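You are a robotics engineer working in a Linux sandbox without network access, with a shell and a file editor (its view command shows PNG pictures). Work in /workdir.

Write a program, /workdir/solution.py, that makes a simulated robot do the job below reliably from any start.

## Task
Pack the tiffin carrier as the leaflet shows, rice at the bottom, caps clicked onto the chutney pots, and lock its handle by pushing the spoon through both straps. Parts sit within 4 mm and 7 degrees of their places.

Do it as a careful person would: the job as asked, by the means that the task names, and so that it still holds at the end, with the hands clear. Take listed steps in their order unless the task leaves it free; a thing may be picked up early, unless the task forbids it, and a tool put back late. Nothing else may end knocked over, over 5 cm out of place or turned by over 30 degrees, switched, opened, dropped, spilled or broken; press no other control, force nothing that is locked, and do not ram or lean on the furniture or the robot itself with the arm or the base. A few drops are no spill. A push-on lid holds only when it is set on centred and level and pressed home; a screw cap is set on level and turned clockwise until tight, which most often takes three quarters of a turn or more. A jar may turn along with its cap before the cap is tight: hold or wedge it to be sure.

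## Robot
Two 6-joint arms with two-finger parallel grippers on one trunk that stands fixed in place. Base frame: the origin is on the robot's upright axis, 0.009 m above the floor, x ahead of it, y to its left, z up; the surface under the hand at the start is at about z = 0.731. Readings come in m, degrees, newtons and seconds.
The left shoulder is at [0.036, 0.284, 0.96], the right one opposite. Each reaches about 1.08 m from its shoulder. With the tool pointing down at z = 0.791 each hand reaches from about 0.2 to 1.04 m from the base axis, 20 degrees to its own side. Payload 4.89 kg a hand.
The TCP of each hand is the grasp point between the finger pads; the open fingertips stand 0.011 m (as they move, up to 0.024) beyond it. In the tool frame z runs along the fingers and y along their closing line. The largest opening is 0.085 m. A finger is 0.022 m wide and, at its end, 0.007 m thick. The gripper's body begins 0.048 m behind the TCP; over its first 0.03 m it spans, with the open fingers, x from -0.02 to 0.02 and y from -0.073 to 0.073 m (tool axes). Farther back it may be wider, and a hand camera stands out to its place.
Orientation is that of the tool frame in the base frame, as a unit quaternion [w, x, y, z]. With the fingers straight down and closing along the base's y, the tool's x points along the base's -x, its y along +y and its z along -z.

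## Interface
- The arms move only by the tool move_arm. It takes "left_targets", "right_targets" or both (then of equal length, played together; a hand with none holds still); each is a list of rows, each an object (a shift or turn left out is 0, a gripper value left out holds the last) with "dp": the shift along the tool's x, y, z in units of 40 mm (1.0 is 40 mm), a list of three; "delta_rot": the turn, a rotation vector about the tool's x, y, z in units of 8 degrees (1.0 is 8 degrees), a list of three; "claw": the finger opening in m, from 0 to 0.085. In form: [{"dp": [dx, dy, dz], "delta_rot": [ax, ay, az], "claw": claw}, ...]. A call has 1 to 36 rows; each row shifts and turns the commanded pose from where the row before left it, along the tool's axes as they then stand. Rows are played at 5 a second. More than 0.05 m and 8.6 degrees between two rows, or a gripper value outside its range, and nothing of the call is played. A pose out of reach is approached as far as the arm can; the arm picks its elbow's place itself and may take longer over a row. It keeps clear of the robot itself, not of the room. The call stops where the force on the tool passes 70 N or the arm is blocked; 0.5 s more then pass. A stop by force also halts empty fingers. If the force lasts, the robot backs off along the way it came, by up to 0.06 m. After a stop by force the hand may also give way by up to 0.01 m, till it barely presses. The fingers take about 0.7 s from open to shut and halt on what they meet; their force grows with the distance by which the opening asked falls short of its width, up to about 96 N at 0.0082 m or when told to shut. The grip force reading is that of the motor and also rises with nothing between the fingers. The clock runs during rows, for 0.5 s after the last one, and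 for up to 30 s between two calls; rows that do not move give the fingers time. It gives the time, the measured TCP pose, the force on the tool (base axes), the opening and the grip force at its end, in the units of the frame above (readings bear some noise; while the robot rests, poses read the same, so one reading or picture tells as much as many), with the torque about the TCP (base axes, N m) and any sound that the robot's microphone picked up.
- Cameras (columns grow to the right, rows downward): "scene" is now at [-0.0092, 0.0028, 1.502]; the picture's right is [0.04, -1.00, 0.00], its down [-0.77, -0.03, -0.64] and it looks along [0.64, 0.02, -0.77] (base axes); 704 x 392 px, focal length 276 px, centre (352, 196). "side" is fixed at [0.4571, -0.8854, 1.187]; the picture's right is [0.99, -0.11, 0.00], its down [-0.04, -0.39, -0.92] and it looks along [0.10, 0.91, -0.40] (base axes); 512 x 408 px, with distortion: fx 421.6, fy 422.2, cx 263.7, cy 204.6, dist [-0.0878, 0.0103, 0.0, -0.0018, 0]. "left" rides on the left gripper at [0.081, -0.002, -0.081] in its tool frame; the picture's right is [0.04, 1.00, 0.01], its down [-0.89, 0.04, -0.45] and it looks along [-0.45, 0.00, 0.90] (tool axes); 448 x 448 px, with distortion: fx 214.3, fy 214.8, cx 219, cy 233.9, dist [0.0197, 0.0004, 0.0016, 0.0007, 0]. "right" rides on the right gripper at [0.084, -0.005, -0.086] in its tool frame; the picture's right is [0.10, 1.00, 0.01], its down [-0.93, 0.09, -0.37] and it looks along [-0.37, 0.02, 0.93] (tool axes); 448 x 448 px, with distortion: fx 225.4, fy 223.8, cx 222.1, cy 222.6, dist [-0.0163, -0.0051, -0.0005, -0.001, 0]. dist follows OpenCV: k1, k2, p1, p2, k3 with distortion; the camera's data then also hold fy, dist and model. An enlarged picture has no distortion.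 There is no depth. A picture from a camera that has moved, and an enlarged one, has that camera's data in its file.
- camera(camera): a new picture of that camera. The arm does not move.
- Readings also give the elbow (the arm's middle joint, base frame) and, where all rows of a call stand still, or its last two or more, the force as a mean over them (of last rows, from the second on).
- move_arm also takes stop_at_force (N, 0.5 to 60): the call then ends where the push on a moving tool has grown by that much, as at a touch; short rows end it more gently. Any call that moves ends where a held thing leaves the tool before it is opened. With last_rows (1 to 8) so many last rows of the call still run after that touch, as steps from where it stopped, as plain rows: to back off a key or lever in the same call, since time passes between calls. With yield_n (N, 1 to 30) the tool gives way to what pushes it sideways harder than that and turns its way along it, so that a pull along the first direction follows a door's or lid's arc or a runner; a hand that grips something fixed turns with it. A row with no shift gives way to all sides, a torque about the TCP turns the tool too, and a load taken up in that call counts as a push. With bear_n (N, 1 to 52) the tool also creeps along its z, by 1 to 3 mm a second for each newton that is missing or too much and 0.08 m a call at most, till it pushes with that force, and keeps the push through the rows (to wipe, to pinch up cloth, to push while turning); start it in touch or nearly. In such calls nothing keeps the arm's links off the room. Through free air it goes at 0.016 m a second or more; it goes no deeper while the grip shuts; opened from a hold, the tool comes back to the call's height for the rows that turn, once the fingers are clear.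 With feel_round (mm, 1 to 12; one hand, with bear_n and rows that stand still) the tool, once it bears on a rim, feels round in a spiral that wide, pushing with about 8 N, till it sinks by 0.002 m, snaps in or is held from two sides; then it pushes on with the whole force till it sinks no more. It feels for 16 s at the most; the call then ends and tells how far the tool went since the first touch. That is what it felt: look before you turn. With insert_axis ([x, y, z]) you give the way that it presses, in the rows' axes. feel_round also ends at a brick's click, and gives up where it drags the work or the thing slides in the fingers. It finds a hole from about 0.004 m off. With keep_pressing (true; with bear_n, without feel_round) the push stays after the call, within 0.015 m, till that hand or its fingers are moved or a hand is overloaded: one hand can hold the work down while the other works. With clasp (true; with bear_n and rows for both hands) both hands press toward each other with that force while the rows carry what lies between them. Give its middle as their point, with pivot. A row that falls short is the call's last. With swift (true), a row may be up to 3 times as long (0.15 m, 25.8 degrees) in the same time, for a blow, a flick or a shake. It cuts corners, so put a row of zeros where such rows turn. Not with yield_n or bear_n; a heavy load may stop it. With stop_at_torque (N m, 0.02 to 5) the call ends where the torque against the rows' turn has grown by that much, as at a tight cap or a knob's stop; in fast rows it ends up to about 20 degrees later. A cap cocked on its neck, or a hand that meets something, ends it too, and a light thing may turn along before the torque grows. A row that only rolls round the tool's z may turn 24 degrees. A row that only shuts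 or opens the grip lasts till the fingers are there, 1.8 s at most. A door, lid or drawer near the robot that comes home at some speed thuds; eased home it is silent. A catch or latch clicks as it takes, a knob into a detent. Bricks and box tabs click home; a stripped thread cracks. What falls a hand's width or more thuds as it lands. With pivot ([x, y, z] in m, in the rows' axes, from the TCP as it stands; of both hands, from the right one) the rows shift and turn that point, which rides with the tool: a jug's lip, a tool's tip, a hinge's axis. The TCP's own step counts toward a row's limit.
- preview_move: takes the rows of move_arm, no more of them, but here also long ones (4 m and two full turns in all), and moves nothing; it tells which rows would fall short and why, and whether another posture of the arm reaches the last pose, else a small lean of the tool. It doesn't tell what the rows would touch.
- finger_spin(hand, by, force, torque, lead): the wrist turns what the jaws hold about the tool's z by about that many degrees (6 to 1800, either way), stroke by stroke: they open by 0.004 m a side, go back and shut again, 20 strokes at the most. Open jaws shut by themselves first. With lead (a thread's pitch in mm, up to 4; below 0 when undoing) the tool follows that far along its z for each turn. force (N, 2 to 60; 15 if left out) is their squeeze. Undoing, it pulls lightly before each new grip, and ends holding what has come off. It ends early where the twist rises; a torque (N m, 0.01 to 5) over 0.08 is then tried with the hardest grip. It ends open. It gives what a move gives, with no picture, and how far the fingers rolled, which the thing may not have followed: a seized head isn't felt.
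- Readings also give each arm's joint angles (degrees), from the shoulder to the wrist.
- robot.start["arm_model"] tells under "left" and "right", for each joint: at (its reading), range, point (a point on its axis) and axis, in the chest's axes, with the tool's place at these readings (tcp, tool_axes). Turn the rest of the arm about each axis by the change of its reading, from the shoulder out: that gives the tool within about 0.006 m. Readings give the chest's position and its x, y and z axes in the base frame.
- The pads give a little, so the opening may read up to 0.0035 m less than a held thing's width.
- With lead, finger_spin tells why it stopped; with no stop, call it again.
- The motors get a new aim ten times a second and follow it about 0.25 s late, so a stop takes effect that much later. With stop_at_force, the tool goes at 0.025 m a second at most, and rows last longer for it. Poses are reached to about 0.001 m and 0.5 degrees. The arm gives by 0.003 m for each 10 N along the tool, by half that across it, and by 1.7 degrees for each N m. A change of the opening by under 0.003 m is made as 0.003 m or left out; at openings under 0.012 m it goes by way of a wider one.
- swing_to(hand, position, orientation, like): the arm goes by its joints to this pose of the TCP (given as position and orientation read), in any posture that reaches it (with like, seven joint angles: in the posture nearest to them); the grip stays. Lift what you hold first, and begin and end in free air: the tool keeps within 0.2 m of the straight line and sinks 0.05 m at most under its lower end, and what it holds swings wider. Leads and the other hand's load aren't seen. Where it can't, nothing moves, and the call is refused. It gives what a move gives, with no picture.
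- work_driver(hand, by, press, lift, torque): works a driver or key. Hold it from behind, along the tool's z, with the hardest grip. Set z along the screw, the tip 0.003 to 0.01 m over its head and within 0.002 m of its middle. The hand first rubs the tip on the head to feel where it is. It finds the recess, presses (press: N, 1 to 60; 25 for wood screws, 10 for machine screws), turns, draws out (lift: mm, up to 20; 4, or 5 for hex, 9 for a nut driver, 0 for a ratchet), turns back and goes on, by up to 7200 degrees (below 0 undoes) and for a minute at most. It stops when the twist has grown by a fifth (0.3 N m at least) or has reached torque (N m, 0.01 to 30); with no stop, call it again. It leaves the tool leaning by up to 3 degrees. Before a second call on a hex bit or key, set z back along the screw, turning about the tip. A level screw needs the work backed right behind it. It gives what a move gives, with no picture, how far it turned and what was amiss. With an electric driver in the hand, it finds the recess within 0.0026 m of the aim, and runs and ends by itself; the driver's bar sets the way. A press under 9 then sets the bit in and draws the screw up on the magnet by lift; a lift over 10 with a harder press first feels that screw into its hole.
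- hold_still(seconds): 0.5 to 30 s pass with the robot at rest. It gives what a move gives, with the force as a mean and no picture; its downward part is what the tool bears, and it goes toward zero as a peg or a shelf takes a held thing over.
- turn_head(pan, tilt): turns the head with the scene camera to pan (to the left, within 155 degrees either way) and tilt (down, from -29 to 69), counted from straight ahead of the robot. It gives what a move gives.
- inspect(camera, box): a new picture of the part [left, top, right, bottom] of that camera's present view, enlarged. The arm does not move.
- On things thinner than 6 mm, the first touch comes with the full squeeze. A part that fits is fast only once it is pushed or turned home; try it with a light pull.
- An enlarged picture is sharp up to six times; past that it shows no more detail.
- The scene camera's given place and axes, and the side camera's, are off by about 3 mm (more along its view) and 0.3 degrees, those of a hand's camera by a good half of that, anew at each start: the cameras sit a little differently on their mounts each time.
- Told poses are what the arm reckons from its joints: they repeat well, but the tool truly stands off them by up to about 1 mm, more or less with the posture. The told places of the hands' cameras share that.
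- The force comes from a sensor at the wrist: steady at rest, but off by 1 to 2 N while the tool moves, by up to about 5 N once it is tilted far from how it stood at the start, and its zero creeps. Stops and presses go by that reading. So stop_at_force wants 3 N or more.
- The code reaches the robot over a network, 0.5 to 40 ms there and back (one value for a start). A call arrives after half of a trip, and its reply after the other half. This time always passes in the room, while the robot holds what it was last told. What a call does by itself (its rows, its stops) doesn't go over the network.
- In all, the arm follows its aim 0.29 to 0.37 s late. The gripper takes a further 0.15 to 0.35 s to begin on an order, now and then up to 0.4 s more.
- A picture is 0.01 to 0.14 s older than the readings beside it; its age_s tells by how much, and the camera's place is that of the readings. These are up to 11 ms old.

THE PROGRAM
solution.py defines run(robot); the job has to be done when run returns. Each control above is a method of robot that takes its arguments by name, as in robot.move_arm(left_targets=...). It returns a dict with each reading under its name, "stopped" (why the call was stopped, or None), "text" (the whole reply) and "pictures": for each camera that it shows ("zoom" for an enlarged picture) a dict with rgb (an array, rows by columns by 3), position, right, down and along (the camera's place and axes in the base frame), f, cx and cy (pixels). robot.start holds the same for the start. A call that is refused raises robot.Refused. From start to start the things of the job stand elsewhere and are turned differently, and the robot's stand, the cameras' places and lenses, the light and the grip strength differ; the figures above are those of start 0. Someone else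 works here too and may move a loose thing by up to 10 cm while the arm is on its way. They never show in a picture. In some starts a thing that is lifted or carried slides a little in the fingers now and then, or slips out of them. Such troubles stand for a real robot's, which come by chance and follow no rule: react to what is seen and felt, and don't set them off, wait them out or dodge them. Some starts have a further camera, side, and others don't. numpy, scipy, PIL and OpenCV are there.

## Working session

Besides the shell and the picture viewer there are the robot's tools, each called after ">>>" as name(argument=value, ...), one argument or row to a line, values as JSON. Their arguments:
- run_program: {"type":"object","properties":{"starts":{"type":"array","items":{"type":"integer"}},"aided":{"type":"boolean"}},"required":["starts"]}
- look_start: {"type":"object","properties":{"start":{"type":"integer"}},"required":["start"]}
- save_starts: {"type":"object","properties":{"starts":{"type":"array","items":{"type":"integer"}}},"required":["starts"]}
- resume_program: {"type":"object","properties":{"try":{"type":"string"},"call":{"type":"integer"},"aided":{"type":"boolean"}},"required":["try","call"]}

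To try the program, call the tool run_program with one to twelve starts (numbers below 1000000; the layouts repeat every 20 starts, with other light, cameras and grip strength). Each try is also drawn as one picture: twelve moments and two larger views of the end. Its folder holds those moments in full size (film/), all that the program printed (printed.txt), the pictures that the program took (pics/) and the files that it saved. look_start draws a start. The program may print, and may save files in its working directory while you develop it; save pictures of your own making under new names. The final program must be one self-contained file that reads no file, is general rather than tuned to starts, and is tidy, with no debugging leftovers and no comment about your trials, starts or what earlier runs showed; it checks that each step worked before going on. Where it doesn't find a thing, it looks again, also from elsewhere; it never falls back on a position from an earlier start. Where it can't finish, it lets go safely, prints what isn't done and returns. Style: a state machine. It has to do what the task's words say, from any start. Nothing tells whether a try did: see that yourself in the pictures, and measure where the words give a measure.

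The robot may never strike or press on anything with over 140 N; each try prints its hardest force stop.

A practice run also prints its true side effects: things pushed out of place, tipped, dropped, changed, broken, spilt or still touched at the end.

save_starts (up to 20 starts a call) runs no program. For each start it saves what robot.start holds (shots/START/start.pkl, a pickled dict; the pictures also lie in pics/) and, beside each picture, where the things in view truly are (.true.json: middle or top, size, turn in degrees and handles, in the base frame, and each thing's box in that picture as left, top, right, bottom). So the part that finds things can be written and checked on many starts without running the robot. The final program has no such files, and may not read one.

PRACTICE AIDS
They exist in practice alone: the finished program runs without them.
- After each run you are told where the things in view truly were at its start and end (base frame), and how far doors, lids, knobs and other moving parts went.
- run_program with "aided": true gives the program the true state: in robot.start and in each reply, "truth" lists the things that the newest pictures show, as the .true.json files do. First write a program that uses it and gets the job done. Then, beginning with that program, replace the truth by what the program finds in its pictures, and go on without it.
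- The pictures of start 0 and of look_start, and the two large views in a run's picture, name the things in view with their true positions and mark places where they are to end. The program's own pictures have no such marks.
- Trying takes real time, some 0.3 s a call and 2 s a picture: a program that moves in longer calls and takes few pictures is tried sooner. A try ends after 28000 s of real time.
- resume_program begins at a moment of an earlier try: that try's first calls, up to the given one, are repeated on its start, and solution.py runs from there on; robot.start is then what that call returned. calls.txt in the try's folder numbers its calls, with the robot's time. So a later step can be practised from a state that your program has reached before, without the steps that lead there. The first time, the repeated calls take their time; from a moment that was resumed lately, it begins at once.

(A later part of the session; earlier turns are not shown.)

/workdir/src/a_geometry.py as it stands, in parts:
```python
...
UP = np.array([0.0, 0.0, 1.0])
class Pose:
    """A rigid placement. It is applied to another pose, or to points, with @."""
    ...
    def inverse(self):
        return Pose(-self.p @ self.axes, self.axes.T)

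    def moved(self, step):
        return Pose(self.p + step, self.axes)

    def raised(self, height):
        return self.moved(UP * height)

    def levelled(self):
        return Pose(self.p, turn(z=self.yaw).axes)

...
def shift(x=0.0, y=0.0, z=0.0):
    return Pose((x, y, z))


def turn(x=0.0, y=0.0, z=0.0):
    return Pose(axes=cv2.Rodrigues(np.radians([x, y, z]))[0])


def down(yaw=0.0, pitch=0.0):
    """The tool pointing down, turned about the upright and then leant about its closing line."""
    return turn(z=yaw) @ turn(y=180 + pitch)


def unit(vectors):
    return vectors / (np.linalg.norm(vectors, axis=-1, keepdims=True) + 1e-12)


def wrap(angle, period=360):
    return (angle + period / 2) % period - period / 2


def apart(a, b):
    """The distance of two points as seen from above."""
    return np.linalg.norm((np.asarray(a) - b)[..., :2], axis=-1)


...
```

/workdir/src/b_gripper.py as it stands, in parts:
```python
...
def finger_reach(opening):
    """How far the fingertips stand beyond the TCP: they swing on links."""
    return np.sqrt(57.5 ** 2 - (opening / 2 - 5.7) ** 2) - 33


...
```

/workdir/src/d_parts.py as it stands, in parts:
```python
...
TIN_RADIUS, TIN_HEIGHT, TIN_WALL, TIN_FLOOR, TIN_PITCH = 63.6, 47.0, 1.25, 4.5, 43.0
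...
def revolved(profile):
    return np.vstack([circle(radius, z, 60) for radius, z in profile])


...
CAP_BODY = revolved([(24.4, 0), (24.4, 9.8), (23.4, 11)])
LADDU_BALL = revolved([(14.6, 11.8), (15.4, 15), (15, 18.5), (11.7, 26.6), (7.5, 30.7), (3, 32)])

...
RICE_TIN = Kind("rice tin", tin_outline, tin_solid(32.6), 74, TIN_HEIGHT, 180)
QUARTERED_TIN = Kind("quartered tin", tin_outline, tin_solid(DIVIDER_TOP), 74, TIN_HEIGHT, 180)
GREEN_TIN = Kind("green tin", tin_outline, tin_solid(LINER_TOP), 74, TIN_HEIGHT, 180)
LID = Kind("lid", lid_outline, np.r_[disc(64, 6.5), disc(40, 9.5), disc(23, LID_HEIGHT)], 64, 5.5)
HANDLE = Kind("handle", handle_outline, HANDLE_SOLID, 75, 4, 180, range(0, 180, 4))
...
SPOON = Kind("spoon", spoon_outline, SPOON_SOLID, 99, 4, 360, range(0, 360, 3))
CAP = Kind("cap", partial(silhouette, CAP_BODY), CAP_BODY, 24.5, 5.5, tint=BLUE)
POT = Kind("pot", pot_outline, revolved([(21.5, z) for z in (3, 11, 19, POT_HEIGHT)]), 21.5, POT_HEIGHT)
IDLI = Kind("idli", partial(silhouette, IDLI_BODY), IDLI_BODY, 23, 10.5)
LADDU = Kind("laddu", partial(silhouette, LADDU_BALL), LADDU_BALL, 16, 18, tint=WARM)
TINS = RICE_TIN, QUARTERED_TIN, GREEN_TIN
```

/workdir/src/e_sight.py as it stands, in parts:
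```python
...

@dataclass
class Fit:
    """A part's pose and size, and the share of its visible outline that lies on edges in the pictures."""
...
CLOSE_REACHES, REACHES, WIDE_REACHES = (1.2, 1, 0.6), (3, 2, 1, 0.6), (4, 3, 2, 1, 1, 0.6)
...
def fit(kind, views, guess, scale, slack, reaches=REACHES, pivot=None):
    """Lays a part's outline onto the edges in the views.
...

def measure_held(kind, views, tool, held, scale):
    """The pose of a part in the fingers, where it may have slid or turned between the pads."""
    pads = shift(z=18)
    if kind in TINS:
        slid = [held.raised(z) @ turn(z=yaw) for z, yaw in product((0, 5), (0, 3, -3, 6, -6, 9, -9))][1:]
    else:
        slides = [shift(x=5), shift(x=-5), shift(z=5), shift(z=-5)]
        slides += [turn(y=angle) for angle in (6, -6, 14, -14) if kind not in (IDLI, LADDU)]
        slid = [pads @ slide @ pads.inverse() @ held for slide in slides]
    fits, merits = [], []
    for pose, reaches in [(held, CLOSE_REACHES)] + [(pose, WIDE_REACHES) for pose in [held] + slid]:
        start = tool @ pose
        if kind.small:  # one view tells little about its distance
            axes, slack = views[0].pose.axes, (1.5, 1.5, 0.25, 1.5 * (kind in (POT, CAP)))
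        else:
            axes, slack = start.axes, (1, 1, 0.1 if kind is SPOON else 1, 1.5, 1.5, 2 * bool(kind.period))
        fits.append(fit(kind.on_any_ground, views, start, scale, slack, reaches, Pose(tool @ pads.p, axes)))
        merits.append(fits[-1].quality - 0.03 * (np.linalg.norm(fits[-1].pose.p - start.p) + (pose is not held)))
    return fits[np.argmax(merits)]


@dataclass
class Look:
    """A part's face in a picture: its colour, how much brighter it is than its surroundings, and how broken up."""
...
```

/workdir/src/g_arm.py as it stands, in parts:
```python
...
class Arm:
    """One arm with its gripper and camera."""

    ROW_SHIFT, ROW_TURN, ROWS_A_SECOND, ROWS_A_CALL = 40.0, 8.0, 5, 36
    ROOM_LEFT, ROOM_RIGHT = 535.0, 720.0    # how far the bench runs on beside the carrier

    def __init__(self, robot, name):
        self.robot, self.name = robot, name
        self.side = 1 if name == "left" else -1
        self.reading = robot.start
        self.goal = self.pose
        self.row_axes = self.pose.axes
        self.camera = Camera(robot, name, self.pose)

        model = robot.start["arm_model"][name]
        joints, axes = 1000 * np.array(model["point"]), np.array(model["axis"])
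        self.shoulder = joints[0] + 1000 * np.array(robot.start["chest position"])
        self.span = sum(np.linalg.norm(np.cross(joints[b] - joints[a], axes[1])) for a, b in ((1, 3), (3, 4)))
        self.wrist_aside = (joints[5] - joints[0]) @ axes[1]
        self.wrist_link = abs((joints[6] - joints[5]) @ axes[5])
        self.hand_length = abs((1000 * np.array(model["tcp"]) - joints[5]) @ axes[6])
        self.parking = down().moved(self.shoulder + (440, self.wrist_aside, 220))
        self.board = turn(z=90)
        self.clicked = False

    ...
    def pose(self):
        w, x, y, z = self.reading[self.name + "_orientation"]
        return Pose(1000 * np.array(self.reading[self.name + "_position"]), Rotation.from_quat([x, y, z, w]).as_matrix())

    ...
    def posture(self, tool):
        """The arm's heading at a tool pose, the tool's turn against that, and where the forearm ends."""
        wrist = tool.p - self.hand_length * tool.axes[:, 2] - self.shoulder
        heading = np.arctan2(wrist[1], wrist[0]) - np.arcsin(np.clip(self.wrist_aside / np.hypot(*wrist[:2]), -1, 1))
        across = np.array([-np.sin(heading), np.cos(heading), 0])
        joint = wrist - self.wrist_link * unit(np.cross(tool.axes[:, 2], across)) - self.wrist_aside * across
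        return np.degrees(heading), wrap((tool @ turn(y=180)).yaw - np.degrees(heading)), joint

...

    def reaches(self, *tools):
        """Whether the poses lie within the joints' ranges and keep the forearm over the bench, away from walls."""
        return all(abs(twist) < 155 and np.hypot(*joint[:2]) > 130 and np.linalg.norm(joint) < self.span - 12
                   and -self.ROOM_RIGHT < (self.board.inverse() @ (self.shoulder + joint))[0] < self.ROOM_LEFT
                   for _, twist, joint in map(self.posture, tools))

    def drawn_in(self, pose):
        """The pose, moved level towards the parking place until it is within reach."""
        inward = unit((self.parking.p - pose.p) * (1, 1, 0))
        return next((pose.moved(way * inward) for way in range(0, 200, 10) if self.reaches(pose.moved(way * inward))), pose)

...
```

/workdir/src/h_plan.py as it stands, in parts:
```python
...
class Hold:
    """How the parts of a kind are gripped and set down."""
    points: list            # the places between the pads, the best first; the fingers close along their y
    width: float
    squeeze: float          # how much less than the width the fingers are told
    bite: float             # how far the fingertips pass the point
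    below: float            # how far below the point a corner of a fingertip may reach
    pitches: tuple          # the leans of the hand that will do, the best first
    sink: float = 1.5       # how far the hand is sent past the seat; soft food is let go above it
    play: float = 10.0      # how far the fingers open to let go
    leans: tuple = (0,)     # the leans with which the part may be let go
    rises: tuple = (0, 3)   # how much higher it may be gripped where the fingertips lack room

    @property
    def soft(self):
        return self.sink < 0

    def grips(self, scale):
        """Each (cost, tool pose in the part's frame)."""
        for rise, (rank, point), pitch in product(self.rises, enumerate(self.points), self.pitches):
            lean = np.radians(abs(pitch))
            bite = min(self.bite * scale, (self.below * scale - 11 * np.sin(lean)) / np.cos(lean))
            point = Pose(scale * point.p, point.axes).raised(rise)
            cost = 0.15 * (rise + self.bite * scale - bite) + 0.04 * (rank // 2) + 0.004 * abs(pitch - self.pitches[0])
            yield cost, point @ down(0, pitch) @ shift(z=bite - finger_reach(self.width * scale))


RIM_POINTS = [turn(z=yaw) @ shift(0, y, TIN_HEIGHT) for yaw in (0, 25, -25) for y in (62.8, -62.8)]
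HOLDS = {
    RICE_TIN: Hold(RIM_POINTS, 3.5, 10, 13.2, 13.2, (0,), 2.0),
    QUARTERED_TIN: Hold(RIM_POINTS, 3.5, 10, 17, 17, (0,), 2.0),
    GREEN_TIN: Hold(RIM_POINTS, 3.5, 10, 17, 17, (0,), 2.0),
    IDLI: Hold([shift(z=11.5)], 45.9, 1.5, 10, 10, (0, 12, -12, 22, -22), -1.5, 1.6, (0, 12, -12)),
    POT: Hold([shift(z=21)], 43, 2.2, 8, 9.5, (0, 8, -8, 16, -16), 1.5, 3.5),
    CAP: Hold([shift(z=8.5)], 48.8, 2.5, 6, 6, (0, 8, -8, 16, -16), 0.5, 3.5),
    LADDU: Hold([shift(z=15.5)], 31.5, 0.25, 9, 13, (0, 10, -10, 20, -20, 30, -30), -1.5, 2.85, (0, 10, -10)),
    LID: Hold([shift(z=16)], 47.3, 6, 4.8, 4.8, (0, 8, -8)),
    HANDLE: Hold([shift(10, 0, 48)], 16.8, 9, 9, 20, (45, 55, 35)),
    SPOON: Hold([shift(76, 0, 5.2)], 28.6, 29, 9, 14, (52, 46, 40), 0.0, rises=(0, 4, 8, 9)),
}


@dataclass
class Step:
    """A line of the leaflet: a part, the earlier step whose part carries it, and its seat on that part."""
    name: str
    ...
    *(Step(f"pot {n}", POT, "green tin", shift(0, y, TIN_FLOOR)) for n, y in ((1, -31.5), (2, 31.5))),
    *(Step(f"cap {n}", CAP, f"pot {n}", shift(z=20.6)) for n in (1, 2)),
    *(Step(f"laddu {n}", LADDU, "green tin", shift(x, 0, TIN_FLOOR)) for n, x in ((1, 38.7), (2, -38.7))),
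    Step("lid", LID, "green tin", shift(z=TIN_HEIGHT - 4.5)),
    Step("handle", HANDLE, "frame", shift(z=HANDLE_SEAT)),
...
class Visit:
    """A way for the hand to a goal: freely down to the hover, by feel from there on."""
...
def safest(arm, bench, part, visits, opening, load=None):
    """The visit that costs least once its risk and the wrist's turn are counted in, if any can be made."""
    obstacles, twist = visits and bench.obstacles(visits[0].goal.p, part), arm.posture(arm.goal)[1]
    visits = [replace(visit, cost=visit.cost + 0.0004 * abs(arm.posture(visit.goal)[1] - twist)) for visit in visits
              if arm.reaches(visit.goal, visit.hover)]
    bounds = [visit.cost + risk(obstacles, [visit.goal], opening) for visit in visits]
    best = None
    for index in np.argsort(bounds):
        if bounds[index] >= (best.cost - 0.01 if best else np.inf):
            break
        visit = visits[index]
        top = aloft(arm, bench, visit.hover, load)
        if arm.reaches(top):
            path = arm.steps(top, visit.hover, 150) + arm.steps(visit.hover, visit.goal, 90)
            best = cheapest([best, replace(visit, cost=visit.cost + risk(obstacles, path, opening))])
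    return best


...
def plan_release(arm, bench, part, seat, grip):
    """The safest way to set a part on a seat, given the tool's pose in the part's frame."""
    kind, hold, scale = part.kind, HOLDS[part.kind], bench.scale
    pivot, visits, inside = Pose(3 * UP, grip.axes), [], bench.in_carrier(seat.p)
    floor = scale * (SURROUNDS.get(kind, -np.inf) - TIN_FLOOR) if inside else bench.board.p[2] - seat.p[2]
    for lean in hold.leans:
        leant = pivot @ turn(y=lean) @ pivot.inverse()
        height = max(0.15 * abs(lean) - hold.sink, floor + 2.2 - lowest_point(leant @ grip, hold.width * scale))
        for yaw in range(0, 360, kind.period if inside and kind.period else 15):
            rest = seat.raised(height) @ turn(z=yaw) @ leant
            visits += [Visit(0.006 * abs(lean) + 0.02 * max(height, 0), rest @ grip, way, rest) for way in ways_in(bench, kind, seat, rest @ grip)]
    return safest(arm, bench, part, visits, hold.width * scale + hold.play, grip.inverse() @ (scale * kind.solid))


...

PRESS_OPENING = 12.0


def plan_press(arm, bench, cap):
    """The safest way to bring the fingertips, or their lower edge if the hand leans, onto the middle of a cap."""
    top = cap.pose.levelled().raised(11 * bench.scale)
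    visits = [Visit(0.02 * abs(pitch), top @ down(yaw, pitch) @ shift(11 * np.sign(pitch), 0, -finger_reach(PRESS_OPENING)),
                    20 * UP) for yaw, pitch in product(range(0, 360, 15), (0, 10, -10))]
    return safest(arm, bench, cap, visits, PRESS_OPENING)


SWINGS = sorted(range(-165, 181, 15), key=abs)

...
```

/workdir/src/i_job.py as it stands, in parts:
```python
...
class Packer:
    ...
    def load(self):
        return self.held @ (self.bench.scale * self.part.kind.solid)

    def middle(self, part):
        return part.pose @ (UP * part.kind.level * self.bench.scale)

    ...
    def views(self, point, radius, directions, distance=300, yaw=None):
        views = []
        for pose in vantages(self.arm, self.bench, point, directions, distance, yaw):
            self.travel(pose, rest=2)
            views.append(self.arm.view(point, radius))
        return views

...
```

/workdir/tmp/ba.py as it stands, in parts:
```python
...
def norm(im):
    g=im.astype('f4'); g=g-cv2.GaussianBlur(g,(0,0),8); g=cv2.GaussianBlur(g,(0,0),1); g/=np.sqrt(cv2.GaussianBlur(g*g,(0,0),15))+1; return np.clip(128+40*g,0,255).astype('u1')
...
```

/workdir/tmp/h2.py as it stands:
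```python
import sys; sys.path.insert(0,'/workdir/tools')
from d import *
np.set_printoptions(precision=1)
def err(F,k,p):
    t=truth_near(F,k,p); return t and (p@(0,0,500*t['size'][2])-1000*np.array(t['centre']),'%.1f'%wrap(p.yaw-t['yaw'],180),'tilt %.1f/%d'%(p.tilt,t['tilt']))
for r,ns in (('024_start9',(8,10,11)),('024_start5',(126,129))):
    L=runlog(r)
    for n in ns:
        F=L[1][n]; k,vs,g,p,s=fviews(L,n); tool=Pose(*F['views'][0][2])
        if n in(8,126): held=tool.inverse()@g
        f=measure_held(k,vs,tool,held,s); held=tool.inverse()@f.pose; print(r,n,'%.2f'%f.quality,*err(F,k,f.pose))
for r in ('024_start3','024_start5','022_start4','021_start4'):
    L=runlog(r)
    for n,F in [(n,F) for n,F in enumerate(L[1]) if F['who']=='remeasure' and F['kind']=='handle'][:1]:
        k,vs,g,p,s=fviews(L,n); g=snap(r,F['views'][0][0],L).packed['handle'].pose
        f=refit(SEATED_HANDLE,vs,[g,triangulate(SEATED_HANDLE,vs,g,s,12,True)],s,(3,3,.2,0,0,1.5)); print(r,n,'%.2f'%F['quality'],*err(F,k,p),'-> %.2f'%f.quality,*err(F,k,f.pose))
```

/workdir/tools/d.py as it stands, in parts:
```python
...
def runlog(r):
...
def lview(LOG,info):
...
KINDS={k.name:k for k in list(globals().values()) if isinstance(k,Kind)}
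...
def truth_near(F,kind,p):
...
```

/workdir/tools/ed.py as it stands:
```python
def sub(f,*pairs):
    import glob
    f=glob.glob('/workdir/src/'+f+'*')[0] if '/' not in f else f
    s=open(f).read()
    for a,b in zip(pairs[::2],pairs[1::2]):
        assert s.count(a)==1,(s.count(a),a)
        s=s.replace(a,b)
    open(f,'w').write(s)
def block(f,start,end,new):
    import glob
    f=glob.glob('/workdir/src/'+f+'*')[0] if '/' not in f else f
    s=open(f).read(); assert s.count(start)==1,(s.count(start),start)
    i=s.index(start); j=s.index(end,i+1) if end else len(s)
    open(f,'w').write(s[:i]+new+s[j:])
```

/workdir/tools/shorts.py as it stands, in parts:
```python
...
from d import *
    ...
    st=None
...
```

```bash
cd /workdir && cat > tmp/m1.py <<'EOF'
import sys,collections; sys.path.insert(0,'/workdir/tools')
from d import *
np.set_printoptions(precision=2)
# quality against distance along the sight line, from the true pose's distance
R=collections.defaultdict(list)
for r in sorted(glob.glob('/workdir/runs/027*')):
    L=pickle.load(open(r+'/log.pkl','rb')); first=False
    for n,F in enumerate(L[1]):
        k=KINDS[F['kind']]
        if F['who']=='take': first=True; 
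        if F['who']!='measure_load' or not (k.small or k is SPOON): continue
        tool=Pose(*F['views'][0][2])
        if first: held=tool.inverse()@Pose(*F['guess']); first=False; c=0
        c+=1
        if c>3: continue
        v=lview(L[0],F['views'][0]); start=tool@held; ray=unit(start.p-v.pose.p)
        if k is SPOON: ray=-start.axes[:,2]*.5
        qs=[]
        for d in (-6,-4,-2,0,2,4,6,8):
            if k.small: f=fit(k.on_any_ground,[v],start.moved(d*ray),F['scale'],(1.5,1.5,.01,1.5*(k in (POT,CAP))),WIDE_REACHES,Pose(tool@(0,0,18),v.pose.axes))
            else: f=fit(k.on_any_ground,[v],start.moved(d*ray),F['scale'],(1,1,.01,1.5,1.5,2),WIDE_REACHES,Pose(tool@(0,0,18),start.axes))
            qs.append(f.quality)
        R[k.name,r[-1]].append(qs)
for k in sorted(R): print(k,len(R[k]),np.mean(R[k],0))
EOF
python tmp/m1.py; python tools/slips.py 02 | tail -30
```

```text
('cap', '0') 6 [0.41 0.64 0.93 0.98 0.8  0.55 0.41 0.37]
('cap', '1') 6 [0.36 0.46 0.72 0.9  0.91 0.72 0.44 0.42]
('cap', '2') 9 [0.36 0.48 0.77 0.96 0.94 0.65 0.47 0.47]
('cap', '5') 6 [0.35 0.47 0.79 0.96 0.91 0.57 0.5  0.44]
('cap', '6') 6 [0.34 0.45 0.78 0.95 0.91 0.57 0.47 0.42]
('cap', '7') 9 [0.35 0.48 0.8  0.94 0.89 0.58 0.41 0.33]
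('cap', '8') 6 [0.36 0.48 0.8  0.95 0.87 0.57 0.44 0.44]
('cap', '9') 6 [0.36 0.5  0.83 0.95 0.81 0.51 0.41 0.39]
('idli', '0') 12 [0.55 0.56 0.68 0.95 0.83 0.71 0.65 0.64]
('idli', '1') 12 [0.53 0.59 0.72 0.88 0.81 0.71 0.65 0.66]
('idli', '2') 12 [0.51 0.55 0.6  0.89 0.87 0.67 0.61 0.6 ]
('idli', '5') 12 [0.55 0.57 0.7  0.92 0.75 0.68 0.62 0.63]
('idli', '6') 12 [0.53 0.58 0.66 0.8  0.82 0.75 0.68 0.63]
('idli', '7') 12 [0.59 0.62 0.66 0.91 0.84 0.7  0.62 0.6 ]
('idli', '8') 12 [0.52 0.61 0.68 0.9  0.8  0.7  0.65 0.59]
('idli', '9') 12 [0.57 0.62 0.66 0.95 0.79 0.73 0.68 0.63]
('laddu', '0') 6 [0.42 0.46 0.65 0.88 0.91 0.76 0.6  0.53]
('laddu', '1') 6 [0.46 0.5  0.65 0.79 0.85 0.8  0.68 0.63]
('laddu', '2') 6 [0.45 0.48 0.54 0.68 0.89 0.9  0.72 0.64]
('laddu', '6') 6 [0.41 0.42 0.54 0.73 0.88 0.84 0.67 0.58]
('laddu', '7') 6 [0.4  0.43 0.51 0.71 0.84 0.81 0.72 0.64]
('laddu', '8') 9 [0.42 0.46 0.5  0.68 0.82 0.82 0.71 0.64]
('laddu', '9') 6 [0.44 0.46 0.7  0.93 0.89 0.75 0.68 0.6 ]
('pot', '0') 6 [0.74 0.86 0.93 0.96 0.94 0.88 0.73 0.58]
('pot', '1') 6 [0.73 0.84 0.91 0.91 0.88 0.77 0.61 0.55]
('pot', '2') 6 [0.71 0.84 0.91 0.94 0.93 0.83 0.66 0.56]
('pot', '5') 6 [0.76 0.87 0.94 0.97 0.94 0.85 0.67 0.51]
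('pot', '6') 6 [0.69 0.79 0.85 0.87 0.84 0.76 0.61 0.55]
('pot', '7') 6 [0.71 0.79 0.84 0.85 0.83 0.77 0.64 0.52]
('pot', '8') 6 [0.73 0.82 0.86 0.87 0.85 0.75 0.57 0.5 ]
('pot', '9') 8 [0.65 0.74 0.79 0.8  0.77 0.67 0.54 0.47]
('spoon', '0') 3 [0.87 0.87 0.89 0.9  0.93 0.93 0.92 0.9 ]
('spoon', '1') 3 [0.86 0.86 0.87 0.89 0.89 0.9  0.9  0.89]
('spoon', '6') 3 [0.82 0.84 0.86 0.89 0.9  0.9  0.91 0.9 ]
('spoon', '7') 3 [0.79 0.8  0.81 0.82 0.81 0.86 0.85 0.83]
('spoon', '8') 3 [0.82 0.84 0.86 0.88 0.89 0.89 0.9  0.91]
021_start4 199 idli 0.7s [ 0. -0.  3.] 
024_start2 169 idli 8.0s [ -14. -303.  204.] thud, thud
024_start9 109 rice tin 106.0s [ 127. -272.  217.] thud
stoppe
027_start2 67 rice tin 2.6s [-0. -0. 45.] 
027_start2 119 quartered tin 4.4s [  0.   0. 138.] 
027_start9 319 pot 4.7s [  0.   1. 203.] thud
stoppe
```

```bash
cd /workdir && python tools/t.py 027_start2 1 | tail -22 | cut -c1-260; python tools/t.py 027_start9 | tail -5 | cut -c1-200; python tools/shorts.py 027 | tail -30 | cut -c1-220
```

```text
636 !! TROUBLE the right arm did not get where it was sent
636 LOOK spoon right
639 r [465. 105.4 994.6] F [0.4, 0.1, 0.2] w 26.5 g 0.0 ['right hand out of reach, approached as far as the arm can: row 4 (row 4: the arm would meet the other arm; sho']
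639 !! TROUBLE the right arm did not get where it was sent
639 LOOK spoon right
642 r [464. 105.4 994.5] F [0.5, 0.6, 0.4] w 26.5 g 0.1 ['right hand out of reach, approached as far as the arm can: row 4 (row 4: the arm would meet the other arm; sho']
642 !! TROUBLE the right arm did not get where it was sent
642 LOOK spoon right
645 r [463.4 103.9 994.7] F [0.6, 0.4, 0.3] w 26.5 g 0.0 ['right hand out of reach, approached as far as the arm can: row 4 (row 4: the arm would meet the other arm; sho']
645 !! TROUBLE the right arm did not get where it was sent
645 LOOK spoon right
648 r [464.2 105.4 994.2] F [0.3, 0.1, 0.1] w 26.5 g 0.1 ['right hand out of reach, approached as far as the arm can: row 4 (row 4: the arm would meet the other arm; sho']
648 !! TROUBLE the right arm did not get where it was sent
648 LOOK spoon right
651 r [463.6 104.3 994.7] F [0.5, 0.1, 0.3] w 26.5 g 0.0 ['right hand out of reach, approached as far as the arm can: row 4 (row 4: the arm would meet the other arm; sho']
651 !! TROUBLE the right arm did not get where it was sent
651 LOOK spoon right
654 r [463.5 105.5 994.2] F [0.9, 0.0, 0.0] w 26.5 g 0.0 ['right hand out of reach, approached as far as the arm can: row 4 (row 4: the arm would meet the other arm; sho']
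654 !! TROUBLE the right arm did not get where it was sent
654 LOOK spoon right
657 r [464.4 105.2 994.5] F [0.7, 0.8, 0.5] w 26.5 g 0.1 ['right hand out of reach, approached as far as the arm can: row 4 (row 4: the arm would meet the other arm; sho']
657 !! TROUBLE the right arm did not get where it was sent
823 SEARCH handle
861 !! TROUBLE it is nowhere to be seen
861 RECOVER handle
861 SEARCH handle
899 !! TROUBLE it is nowhere to be seen
rice 1.2n 1.7 1.2 -0.1n 0.9 1.3 1.3n 1.1n | check q 0.66/0.74 xy 0.9/1.6 z -0.4/-0.2/-0.0
quartered 1.1n 1.5 2.0 0.7n 1.8n 0.6n 2.2 0.4n | check q 0.58/0.62 xy 1.0/2.1 z -0.2/-0.1/0.3
idli -0.2n 0.5n -0.3n -0.1n -0.2n -0.5n -0.4n 0.7n -0.5n 0.5n 0.1n 0.0n 0.6n 0.6n -0.1n -0.3n | check q 0.44/0.75 xy 1.8/5.6 z 0.0/0.0/1.8
green 1.7 1.7 2.1 1.9 1.9n 2.1 2.4 2.8 | check q 0.72/0.77 xy 1.0/1.3 z -0.2/0.0/0.1
pot 4.0 2.6 1.9 3.1 2.0 1.9 2.9 2.0n 2.2n 2.3 2.5 2.2 1.9n 2.1n 1.8 2.9 | check q 0.75/0.89 xy 1.0/1.5 z -0.1/0.0/0.1
cap 1.9n 2.0 2.2 2.7 3.9 2.9 2.7 2.1 2.6n 2.6 2.8 2.7 2.5 2.3 2.5 2.1n | check q 0.82/0.88 xy 0.5/1.5 z 1.8/2.7/4.7
laddu -0.1n -0.1n 0.1n 0.1n -0.1n -0.5n 0.5n -0.5n -0.3n -0.4n 0.4n 0.9n 0.2n -0.3n 0.5n | check q 0.51/0.77 xy 0.9/2.8 z 0.0/0.0/0.0
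lid 2.8 2.2n 2.7 2.3 2.6 3.5 3.0 | check q 0.82/0.85 xy 0.7/1.5 z 1.3/1.6/2.4
handle 2.4 3.0 2.4 3.3 1.8 2.2 27.2n | check q 0.29/0.66 xy 1.0/3.4 z -0.0/0.0/0.1
spoon 0.0n 0.2n 0.1n 0.5n -0.1n | check q 0.61/0.71 xy 2.0/2.3 z -0.1/0.0/0.1
```

```bash
cd /workdir && cat > tmp/e.py <<'EOF'
import sys; sys.path.insert(0,'/workdir/tools')
from ed import *
sub('d_',"revolved([(14.6, 11.8), (15.4, 15), (15, 18.5), (11.7, 26.6), (7.5, 30.7), (3, 32)])","revolved([(14.4, 11.8), (15.2, 15), (14.8, 18.5), (11.55, 26.5), (7.4, 30.5), (3, 31.8)])")
sub('e_',"merits.append(fits[-1].quality - 0.03 * (np.linalg.norm(fits[-1].pose.p - start.p) + (pose is not held)))",
 "merits.append(fits[-1].quality - 0.03 * np.linalg.norm(fits[-1].pose.p - start.p) - 0.11 * (pose is not held))")
sub('g_','''    ROOM_LEFT, ROOM_RIGHT = 535.0, 720.0    # how far the bench runs on beside the carrier
''','''    ROOM_LEFT, ROOM_RIGHT = 535.0, 720.0    # how far the bench runs on beside the carrier
    BERTH = 230.0                           # how far hand and wrist stay from the other hand
''',
'''        self.board = turn(z=90)
''','''        self.neighbour = self.parking.p * (1, -1, 1)
        self.board = turn(z=90)
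''')
block('g_','    def reaches(self','    def drawn_in','''    def reaches(self, tool):
        """Whether a pose lies within the joints' ranges, and keeps the arm off walls and off the other arm."""
        _, twist, joint = self.posture(tool)
        return (abs(twist) < 155 and np.hypot(*joint[:2]) > 130 and np.linalg.norm(joint) < self.span - 12
                and -self.ROOM_RIGHT < (self.board.inverse() @ (self.shoulder + joint))[0] < self.ROOM_LEFT
                and apart([tool.p, tool @ (-self.hand_length * UP)], self.neighbour).min() > self.BERTH)

''')
sub('h_','if arm.reaches(visit.goal, visit.hover)]','if arm.reaches(visit.goal) and arm.reaches(visit.hover)]')
EOF
python tmp/e.py; python tools/s.py 027 new | tail -30; python tmp/h2.py; cat > tmp/m2.py <<'EOF'
import sys; sys.path.insert(0,'/workdir/tools')
from d import *
for r in sorted(glob.glob('/workdir/runs/027*')):
    L=runlog(r[14:]); out={}
    for i,(name,kw,rep) in enumerate(L[0]):
        if name!='move_arm' or 'refused' in rep: continue
        P={}
        for h in ('left','right'):
            w,x,y,z=rep[h+'_orientation']; P[h]=Pose(1000*np.array(rep[h+'_position']),Rotation.from_quat([x,y,z,w]).as_matrix())
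        h,o=('left','right') if 'left_targets' in kw else ('right','left')
        d=apart([P[h].p,P[h]@(0,0,-250)],P[o].p)
        if 'other arm' in rep['text']: out['meet']=(i,d,P[h].p,P[o].p,(P[h]@turn(y=180)).yaw,P[h].axes[:,2])
        elif h not in out or d.min()<out[h][1].min(): out[h]=(i,d)
    print(r[14:],out)
EOF
python tmp/m2.py
```

```text
027_start0 #79 pot q0.97 d [ 2.  -0.5  0.8] err [ 1.8 -0.2 -2.1]
027_start5 #7 rice tin q0.73 d [ 0.2 -2.3  2.2] err [0.7 0.4 0.2]
027_start5 #14 quartered tin q0.82 d [ 1.1 -1.6  0.7] err [-0.4  0.3  0.8]
027_start6 #8 rice tin q0.80 d [-0.6 -1.8  1. ] err [0.1 0.2 0.1]
027_start6 #62 idli q0.89 d [-1.9 -0.4  1.5] err [-2.1 -0.5  2.2]
027_start7 #5 rice tin q0.73 d [-0.1 -1.8  1.8] err [-1.  -0.3  0.1]
027_start7 #17 quartered tin q0.70 d [0.3 0.1 4.8] err [-0.5  0.7  1.6]
027_start7 #132 laddu q0.86 d [-2.6  0.2  3.7] err [-2.9  0.   3.9]
027_start7 #171 spoon q0.84 d [-1.5 -0.1  1.9] err [-0.2  0.   1. ]
027_start8 #6 rice tin q0.84 d [-0.9 -1.6  0.8] err [-0.1  0.2  0.8]
027_start8 #134 laddu q0.73 d [-2.5  0.4  3.9] err [-2.4  1.2  4.1]
027_start9 #5 rice tin q0.84 d [ 0.2 -2.1  1.4] err [-0.4  0.6  0.1]
027_start9 #16 quartered tin q0.72 d [ 0.  -0.   4.6] err [-0.6  2.5  1.2]
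027_start9 #158 handle q0.70 d [-0.6 -0.8 -5.3] err [ 0.3 -0.  -6.8]
rice tin 24 mean [ 0.  -0.   0.2] sd [0.5 0.4 0.4] q 0.80
quartered tin 25 mean [-0.1  0.2  0.5] sd [0.5 1.1 0.5] q 0.75
idli 96 mean [ 0.3 -0.   0.1] sd [0.7 0.6 0.5] q 0.92
green tin 24 mean [0.1 0.  0.2] sd [0.7 0.7 0.4] q 0.79
pot 55 mean [ 0.4 -0.1 -0.2] sd [0.8 0.6 0.9] q 0.92
cap 128 mean [-0.4  0.   0.5] sd [0.5 0.4 0.5] q 0.97
laddu 49 mean [-0.1 -0.   0.4] sd [1.  0.6 1.1] q 0.85
lid 21 mean [ 0.1 -0.1  0.2] sd [0.4 0.4 0.4] q 0.87
handle 35 mean [ 0.  -0.1 -1.8] sd [0.6 0.5 2.8] q 0.80
spoon 18 mean [0.2 0.4 0.9] sd [0.5 0.3 0.9] q 0.87
024_start9 8 0.77 [-0.2  1.5  4.2] 0.2 tilt 1.9/1
024_start9 10 0.76 [-0.2  1.6  4.3] 0.4 tilt 0.7/2
024_start9 11 0.80 [0.4 1.6 1.4] 0.4 tilt 1.3/1
024_start5 126 0.81 [ 0.5 -0.6 -0.2] 2.5 tilt 15.9/16
024_start5 129 0.85 [ 0.6 -0.9 -0.4] 2.6 tilt 16.7/16
024_start3 137 0.63 [-0.6  0.1  0.8] 0.3 tilt 0.0/0 -> 0.68 [-0.6  0.1  0.8] 0.2 tilt 0.0/0
024_start5 149 0.44 [ 3.3 -0.2 -0.6] 2.8 tilt 0.0/0 -> 0.55 [-0.4 -0.7 -0.6] -0.5 tilt 0.0/0
022_start4 3 0.71 [0.5 1.3 0.4] -0.4 tilt 0.0/0 -> 0.59 [-0.3 -0.3  0.5] -0.1 tilt 0.0/0
021_start4 139 0.54 [-0.1  0.8  0.5] -0.4 tilt 0.0/0 -> 0.63 [-0.2 -0.1  0.5] -0.3 tilt 0.0/0
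027_start0 {'left': (21, array([399.88, 279.5 ])), 'right': (581, array([355.28, 180.22]))}
027_start1 {'left': (173, array([301.66, 251.15])), 'right': (601, array([278.88, 231.96]))}
027_start2 {'left': (219, array([307.03, 253.65])), 'right': (607, array([341.38, 164.57])), 'meet': (657, array([209.28, 117.41]), array([464.4, 105.2, 994.5]), array([ 443.2,  313.4, 1184.8]), np.float64(85.95338704177378), array([-0.03, -0.38, -0.93]))}
027_start5 {'left': (192, array([321.72, 270.87])), 'right': (533, array([171.09, 170.55]))}
027_start6 {'left': (203, array([352.79, 291.83])), 'right': (593, array([304.87, 273.63]))}
027_start7 {'left': (188, array([332.41, 271.24])), 'right': (598, array([323.25, 146.07]))}
027_start8 {'left': (527, array([170.14, 252.63])), 'right': (637, array([287.58, 244.32]))}
027_start9 {'left': (200, array([420.21, 357.36])), 'right': (540, array([362.84, 343.49]))}
```

```bash
cd /workdir && cat > tmp/m3.py <<'EOF'
import sys,collections; sys.path.insert(0,'/workdir/tools')
from d import *
np.set_printoptions(precision=2)
D=[]
for r in sorted(glob.glob('/workdir/runs/02[1-7]*')):
    try: L=pickle.load(open(r+'/log.pkl','rb'))
    except Exception: continue
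    if len(L)!=3: continue
    seq=None
    for n,F in enumerate(L[1]):
        k=KINDS[F['kind']]
        if k not in TINS: continue
        if F['who']=='take':
            t=truth_near(F,k,Pose(*F['pose'])); bias=t and Pose(*F['pose'])@(0,0,500*t['size'][2])-1000*np.array(t['centre']); seq=[]; D.append(seq)
        if F['who']=='measure_load' and seq is not None and F['quality']>.4 and bias is not None: seq.append((r[14:],n,F,k,lview(L[0],F['views'][0]),bias))
def mh(kind,views,tool,held,scale,slack,zs,pen,reach):
    pads=shift(z=18)
    slid=[held.raised(z)@turn(z=yaw) for z,yaw in product(zs,(0,3,-3,6,-6,9,-9))][1:]
    fits,merits=[],[]
    for pose,reaches in [(held,CLOSE_REACHES)]+[(pose,reach) for pose in [held]+slid]:
        start=tool@pose
        fits.append(fit(kind,views,start,scale,slack,reaches,tool@pads))
        merits.append(fits[-1].quality-pen[0]*np.linalg.norm(fits[-1].pose.p-(tool@held).p)-pen[1]*(pose is not held))
    return fits[np.argmax(merits)]
for slack,zs,pen,reach in [((1,1,1,1.5,1.5,2),(0,5),(0,.03),WIDE_REACHES),((1,.1,2,1.5,1.5,2),(0,5),(0,.03),WIDE_REACHES),((1,.03,2,1.5,1.5,2),(0,5),(0,.03),WIDE_REACHES),((1,.1,2,.3,1.5,2),(0,5),(0,.03),WIDE_REACHES)]:
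    E=[];bad=[]
    for seq in D:
        held=None
        for r,n,F,k,v,bias in seq[:4]:
            tool=Pose(*F['views'][0][2]); held=held or tool.inverse()@Pose(*F['guess'])
            f=mh(k,[v],tool,held,F['scale'],slack,zs,pen,reach)
            if f.quality>.55: held=tool.inverse()@f.pose
            t=truth_near(F,k,f.pose)
            if not t: continue
            e=(f.pose@(0,0,500*t['size'][2])-1000*np.array(t['centre'])-bias)@tool.axes; e[1]*=np.sign(held.p[1]); E.append(np.r_[e,wrap(f.pose.yaw-t['yaw'],180),f.quality])
            if np.linalg.norm(e)>2.3: bad.append('%s#%d %s'%(r,n,np.round(e,1)))
    print(slack,zs,pen,len(E),np.mean(E,0),np.std(E,0),len(bad),bad[:7])
EOF
time python tmp/m3.py
```

```text
(1, 1, 1, 1.5, 1.5, 2) (0, 5) (0, 0.03) 123 [-0.01  0.29  0.44 -0.11  0.78] [0.49 0.92 0.93 0.46 0.06] 16 ['024_start3#6 [-0.3  2.3  1. ]', '024_start3#8 [-0.1  1.9  1.5]', '024_start6#15 [-0.2  2.9  1.8]', '024_start9#8 [-0.4 -0.8 -3.9]', '027_start1#69 [-0.9  3.   2.6]', '027_start1#72 [-0.8  3.3  2.4]', '027_start1#73 [-0.7  2.7  2.1]']
(1, 0.1, 2, 1.5, 1.5, 2) (0, 5) (0, 0.03) 123 [-0.17  1.59  1.64 -0.01  0.76] [0.5  0.68 0.69 0.44 0.05] 65 ['021_start2#6 [-0.5  0.5  2.4]', '021_start2#8 [-0.2  1.5  1.9]', '021_start4#6 [-0.2  1.6  2. ]', '021_start4#17 [0.2 2.7 0.7]', '024_start2#8 [-0.2  1.4  2. ]', '024_start3#6 [-0.3  2.7  1.3]', '024_start3#59 [-1.1  1.6  2.8]']
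(1, 0.03, 2, 1.5, 1.5, 2) (0, 5) (0, 0.03) 123 [-0.16  1.59  1.63 -0.01  0.76] [0.5  0.67 0.69 0.45 0.05] 64 ['021_start2#6 [-0.5  0.6  2.4]', '021_start2#8 [-0.2  1.5  2. ]', '021_start4#6 [-0.2  1.7  2. ]', '021_start4#17 [0.2 2.7 0.7]', '024_start2#8 [-0.2  1.5  2. ]', '024_start3#6 [-0.3  2.7  1.3]', '024_start3#59 [-1.1  1.6  2.8]']
(1, 0.1, 2, 0.3, 1.5, 2) (0, 5) (0, 0.03) 123 [-0.21  1.38  1.31 -0.05  0.73] [0.51 0.65 0.6  0.48 0.06] 47 ['021_start2#6 [-0.5  0.8  2.8]', '021_start2#8 [-0.2  1.6  2.2]', '021_start4#6 [-0.2  1.7  2.2]', '021_start4#17 [0.2 2.6 0.5]', '024_start2#6 [-0.3  1.2  2.4]', '024_start2#8 [-0.1  1.5  2.1]', '024_start5#7 [0.1 1.8 2.1]']
real	1m15.133s
user	1m14.855s
sys	0m0.366s
```

```bash
cd /workdir && python - <<'EOF'
s=open('tmp/m3.py').read()
i=s.index('for slack,zs,pen,reach in'); j=s.index('\n',i)
s=s[:i]+'for slack,zs,pen,reach,dy in [((1,.1,2,1.5,1.5,2),(0,5),(0,.03),WIDE_REACHES,-1.0),((1,.1,2,1.5,1.5,2),(0,5),(0,.03),WIDE_REACHES,-1.5),((1,.25,2,1.5,1.5,2),(0,5),(0,.01),WIDE_REACHES,-1.5),((1,.25,2,1.5,1.5,2),(0,3,6),(0,.01),REACHES,-1.5)]:'+s[j:]
s=s.replace("held=held or tool.inverse()@Pose(*F['guess'])","h0=tool.inverse()@Pose(*F['guess']); held=held or h0.moved((0,dy*np.sign(h0.p[1]),0))")
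open('tmp/m3.py','w').write(s)
EOF
time python tmp/m3.py
```

```text
(1, 0.1, 2, 1.5, 1.5, 2) (0, 5) (0, 0.03) 123 [ 0.01  0.43  0.63 -0.08  0.78] [0.5  0.68 0.67 0.45 0.05] 5 ['027_start0#18 [-0.9  1.3  2.2]', '027_start2#19 [0.9 0.7 2.8]', '027_start2#25 [0.7 0.5 2.3]', '027_start9#16 [-0.4  2.5  2.2]', '027_start9#17 [-0.5  2.1  1.2]']
(1, 0.1, 2, 1.5, 1.5, 2) (0, 5) (0, 0.03) 123 [ 0.09 -0.12  0.19 -0.08  0.79] [0.49 0.65 0.64 0.51 0.05] 0 []
(1, 0.25, 2, 1.5, 1.5, 2) (0, 5) (0, 0.01) 123 [ 0.09 -0.09  0.28 -0.09  0.79] [0.49 0.69 0.69 0.51 0.05] 2 ['027_start2#19 [1.  0.1 2.3]', '027_start9#16 [-0.3  1.9  1.7]']
(1, 0.25, 2, 1.5, 1.5, 2) (0, 3, 6) (0, 0.01) 123 [ 0.1  -0.07  0.32 -0.09  0.79] [0.49 0.67 0.64 0.52 0.05] 1 ['027_start2#19 [ 1.  -0.   2.1]']
real	1m14.206s
user	1m13.836s
sys	0m0.328s
```

```bash
cd /workdir && cat > tmp/e.py <<'EOF'
import sys; sys.path.insert(0,'/workdir/tools')
from ed import *
block('e_','def measure_held','@dataclass\nclass Look','''def measure_held(kind, views, tool, held, scale):
    """The pose of a part in the fingers, where it may have slid or turned between the pads."""
    pads = shift(z=18)
    slides = [shift(x=5), shift(x=-5), shift(z=5), shift(z=-5)]
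    slides += [turn(y=angle) for angle in (6, -6, 14, -14) if kind not in (IDLI, LADDU)]
    slid, doubt = [pads @ slide @ pads.inverse() @ held for slide in slides], 0.12
    if kind in TINS:    # a tin slides along its wall
        slid = [held.raised(z) @ turn(z=yaw) for z, yaw in product((0, 5), (0, 3, -3, 6, -6, 9, -9))][1:]
        axes, slack, doubt = tool.axes, (1, 0.1, 2, 1.5, 1.5, 2), 0.03
    elif kind.small:    # one view tells little about its distance
        axes, slack = views[0].pose.axes, (1.5, 1.5, 0.25, 1.5 * (kind in (POT, CAP)))
    else:
        axes, slack = (tool @ held).axes, (1, 1, 0.1 if kind is SPOON else 1, 1.5, 1.5, 2 * bool(kind.period))
    fits, merits = [], []
    for pose, reaches in [(held, CLOSE_REACHES)] + [(pose, WIDE_REACHES) for pose in [held] + slid]:
        start = tool @ pose
        found = fit(kind.on_any_ground, views, start, scale, slack, reaches, Pose(tool @ pads.p, axes))
        fits.append(found)
        merits.append(found.quality - doubt * (np.linalg.norm(found.pose.p - start.p) / 4 + (pose is not held)))
    return fits[np.argmax(merits)]


''')
sub('g_',"    BERTH = 230.0                           # how far hand and wrist stay from the other hand","    BERTH = 170.0                           # how far camera and wrist stay from the other, parked hand")
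block('g_','    def reaches(self','    def drawn_in','''    def reaches(self, tool):
        """Whether a pose lies within the joints' ranges, and keeps the arm off walls and off the other arm."""
        _, twist, joint = self.posture(tool)
        gaps = tool @ [self.camera.mount.p, -self.hand_length * UP] - self.neighbour
        return (abs(twist) < 155 and np.hypot(*joint[:2]) > 130 and np.linalg.norm(joint) < self.span - 12
                and -self.ROOM_RIGHT < (self.board.inverse() @ (self.shoulder + joint))[0] < self.ROOM_LEFT
                and np.hypot(apart(gaps, 0), np.minimum(gaps[:, 2], 0)).min() > self.BERTH)

''')
sub('h_','for y in (62.8, -62.8)]','for y in (61.3, -61.3)]',
'''    sink: float = 1.5       # how far the hand is sent past the seat; soft food is let go above it
''','''    near: float = 3.0       # how far short of the seat it may come to rest and count as in
    drop: float = 0.0       # how far above the seat soft food is let go
''',
'return self.sink < 0','return self.drop > 0',
'shift(z=20.6)','shift(z=22.2)','shift(z=TIN_HEIGHT - 4.5)','shift(z=TIN_HEIGHT - 3.4)',
'height = max(0.15 * abs(lean) - hold.sink,','height = max(0.15 * abs(lean) + hold.drop,')
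block('h_','HOLDS = {','@dataclass\nclass Step','''HOLDS = {
    RICE_TIN: Hold(RIM_POINTS, 3.5, 10, 13.2, 13.2, (0,), near=2),
    QUARTERED_TIN: Hold(RIM_POINTS, 3.5, 10, 17, 17, (0,), near=2),
    GREEN_TIN: Hold(RIM_POINTS, 3.5, 10, 17, 17, (0,), near=2),
    IDLI: Hold([shift(z=11.5)], 45.9, 1.5, 10, 10, (0, 12, -12, 22, -22),
               near=5, drop=1.5, play=1.6, leans=(0, 12, -12)),
    POT: Hold([shift(z=21)], 43, 2.2, 8, 9.5, (0, 8, -8, 16, -16), near=4.5, play=3.5),
    CAP: Hold([shift(z=8.5)], 48.8, 2.5, 6, 6, (0, 8, -8, 16, -16), near=2.7, play=3.5),
    LADDU: Hold([shift(z=15.5)], 31.5, 0.25, 9, 13, (0, 10, -10, 20, -20, 30, -30),
                near=5, drop=1.5, play=2.85, leans=(0, 10, -10)),
    LID: Hold([shift(z=16)], 47.3, 6, 4.8, 4.8, (0, 8, -8), near=2),
    HANDLE: Hold([shift(10, 0, 48)], 16.8, 9, 9, 20, (45, 55, 35), near=8),
    SPOON: Hold([shift(76, 0, 5.2)], 28.6, 29, 9, 14, (52, 46, 40), near=4, rises=(0, 4, 8, 9)),
}


''')
block('h_','PRESS_OPENING = 12.0','SWINGS =','''def plan_press(arm, bench, cap):
    """The safest way to bring the shut fingertips, or their lower edge if the hand leans, onto a cap's middle."""
    top = cap.pose.levelled().raised(11 * bench.scale)
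    visits = [Visit(0.02 * abs(pitch), top @ down(yaw, pitch) @ shift(11 * np.sign(pitch), 0, -finger_reach(0)), 20 * UP)
              for yaw, pitch in product(range(0, 360, 15), (0, 10, -10))]
    return safest(arm, bench, cap, visits, 0)


''')
EOF
python tmp/e.py; python tools/s.py '02[47]' new tin | tail -8; cat tools/shorts.py; grep -h -B1 -A12 "PLACE" runs/027_start0/trace.txt | grep -E "PLACE|stop_at" | cut -c1-150 | head -50
```

```text
027_start8 #6 rice tin q0.79 d [-1.4 -0.   2.3] err [-0.5  1.6  2.2]
027_start8 #66 green tin q0.86 d [-0.1 -1.1  1.9] err [-0.  -2.3  1.2]
027_start9 #5 rice tin q0.81 d [0.2 0.9 3.5] err [-0.5  2.9  2.3]
027_start9 #13 quartered tin q0.67 d [-0.5  1.3  2.8] err [-0.4  2.1  2.4]
027_start9 #16 quartered tin q0.74 d [-0.1 -0.8  3.5] err [-0.6  3.1  1.9]
rice tin 41 mean [-0.2  1.6  1.7] sd [0.4 1.  0.6] q 0.77
quartered tin 37 mean [-0.3  0.9  1.8] sd [0.4 1.4 0.7] q 0.74
green tin 32 mean [-0.1 -0.4  1.4] sd [0.7 1.6 0.7] q 0.77
import sys,collections,re; sys.path.insert(0,'/workdir/tools')
from d import *
np.set_printoptions(precision=1)
S=collections.defaultdict(list); C=collections.defaultdict(list)
num=lambda s:np.array([float(x) for x in s.split()])
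for r in sorted(glob.glob('/workdir/runs/'+sys.argv[1]+'*')):
    st=None
    for l in open(r+'/trace.txt'):
        if m:=re.search(r'cost \S+ \[(.*?)\].*way \[(.*?)\]',l): g,w=num(m[1]),unit(num(m[2]))
        if m:=re.match(r' *\d+ ([A-Z]{3,}) ([a-z]+)',l): st,k,p=m[1],m[2],None
        if st=='PLACE' and (m:=re.search(r'stop_at_force.*?\[(.*?)\]',l)): p=(num(m[1])-g)@w; t='TOUCH' in l
        if st=='PLACE' and 'claw' in l and p is not None: S[k].append('%.1f%s'%(p,'' if t else 'n')); p=None
        if m:=re.search(r'check (\w+).* q (\S+) .* d \[(.*?)\].*tilt (\S+) ',l): C[m[1]].append((float(m[2]),np.hypot(*num(m[3])[:2]),num(m[3])[2]))
for k in S:
    c=np.array(C[k]); print(k,*S[k][:16],'| check q %.2f/%.2f xy %.1f/%.1f z %.1f/%.1f/%.1f'%(c[:,0].min(),np.median(c[:,0]),np.median(c[:,1]),c[:,1].max(),c[:,2].min(),np.median(c[:,2]),c[:,2].max()))
  74 PLACE rice tin 
  83     l {'stop_at_force': 4}  [633.3  30.1 805.1] F [0.2, -0.5, 0.0] w 3.5 g 91.9  
 109 PLACE quartered tin 
 117     r {'stop_at_force': 4}  [755.1  37.6 842.4] F [0.8, 0.8, 3.2] w 3.5 g 90.9  
 144 PLACE idli 1 
 151     l {'stop_at_force': 4}  [718.6  10.4 828.1] F [0.5, -0.3, 0.3] w 45.2 g 1.8  
 177 PLACE idli 2 
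 184     l {'stop_at_force': 4}  [717.7  54.9 829.2] F [0.1, 0.0, 0.8] w 45.2 g 1.0  
 216 PLACE idli 3 
 223     r {'stop_at_force': 4}  [674.6  51.4 828.4] F [-1.3, -1.4, 0.6] w 44.7 g 1.0  
 251 PLACE idli 4 
 258     l {'stop_at_force': 4}  [674.9   8.6 828.1] F [1.3, 0.2, -0.8] w 45.2 g 0.3  
 283 PLACE green tin 
 290     l {'stop_at_force': 4}  [757.5  34.1 886.2] F [0.9, 0.2, 0.7] w 3.5 g 91.5 TOUCH 
 317 PLACE pot 1 
 323     r {'stop_at_force': 4}  [728.6  32.7 878.5] F [0.4, -0.4, -0.2] w 42.9 g 18.7 TOUCH 
 324     r {'stop_at_force': 4}  [728.6  32.6 878.5] F [0.1, -0.5, 0.4] w 42.9 g 19.2 TOUCH 
 328     r {'stop_at_force': 4}  [729.   33.2 879.3] F [0.3, -0.9, 0.4] w 42.9 g 19.1 TOUCH 
 329     r {'stop_at_force': 4}  [728.5  33.5 878.7] F [0.3, -1.2, 0.9] w 42.9 g 19.0 TOUCH 
 333     r {'stop_at_force': 4}  [728.6  32.8 874.9] F [-0.4, -0.8, 1.8] w 42.9 g 19.5 TOUCH 
 334     r {'stop_at_force': 4}  [728.6  32.7 874.8] F [0.1, -0.9, 1.5] w 42.9 g 18.3 TOUCH 
 338     r {'stop_at_force': 4}  [728.9  31.  874.9] F [0.2, 0.1, 0.8] w 42.9 g 19.1 TOUCH 
 339     r {'stop_at_force': 4}  [728.9  31.  874.8] F [-0.2, -0.2, 1.4] w 42.9 g 18.8 TOUCH 
 380 PLACE pot 2 
 386     l {'stop_at_force': 4}  [664.9  31.1 872.5] F [1.0, 0.4, 0.2] w 42.9 g 24.2 TOUCH 
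 413 PLACE cap 1 
 419     r {'stop_at_force': 4}  [727.3  34.1 886. ] F [-0.4, -0.5, 0.5] w 48.4 g 17.8 TOUCH 
 420     r {'stop_at_force': 4}  [727.9  34.4 882.6] F [-0.6, -0.2, 4.1] w 48.4 g 17.6  
 430     r {'stop_at_force': 3}  [727.8  34.8 893. ] F [-0.5, 0.0, 1.8] w 12.5 g 0.1 TOUCH 
 453 PLACE cap 2 
 459     r {'stop_at_force': 4}  [665.8  31.1 882.4] F [0.6, -0.9, 1.9] w 48.4 g 11.8 TOUCH 
 469     r {'stop_at_force': 3}  [664.8  30.7 893.1] F [0.6, -1.1, 2.0] w 12.8 g 0.0 TOUCH 
 492 PLACE laddu 1 
 499     r {'stop_at_force': 4}  [694.5  73.7 869.7] F [0.2, -0.7, 0.3] w 31.9 g 0.9  
 528 PLACE laddu 2 
 535     l {'stop_at_force': 4}  [699.3  -6.1 869.9] F [0.7, 0.0, -0.2] w 31.9 g 1.1  
 562 PLACE lid 
 568     r {'stop_at_force': 4}  [696.6  32.9 908.5] F [0.3, -0.2, 1.2] w 46.7 g 45.4 TOUCH 
 594 PLACE handle 
 600     r {'stop_at_force': 4}  [698.   10.5 952.1] F [-1.7, 0.3, 1.4] w 16.8 g 74.8 TOUCH 
 616     r {'stop_at_force': 4}  [514.  -68.3 769.2] F [-2.2, -0.5, 1.4] w 38.3 g 0.1  
 626 PLACE spoon 
 635     r {'stop_at_force': 4}  [702.5 -74.  914.5] F [-2.7, -1.5, -4.0] w 26.7 g 96.0  
```

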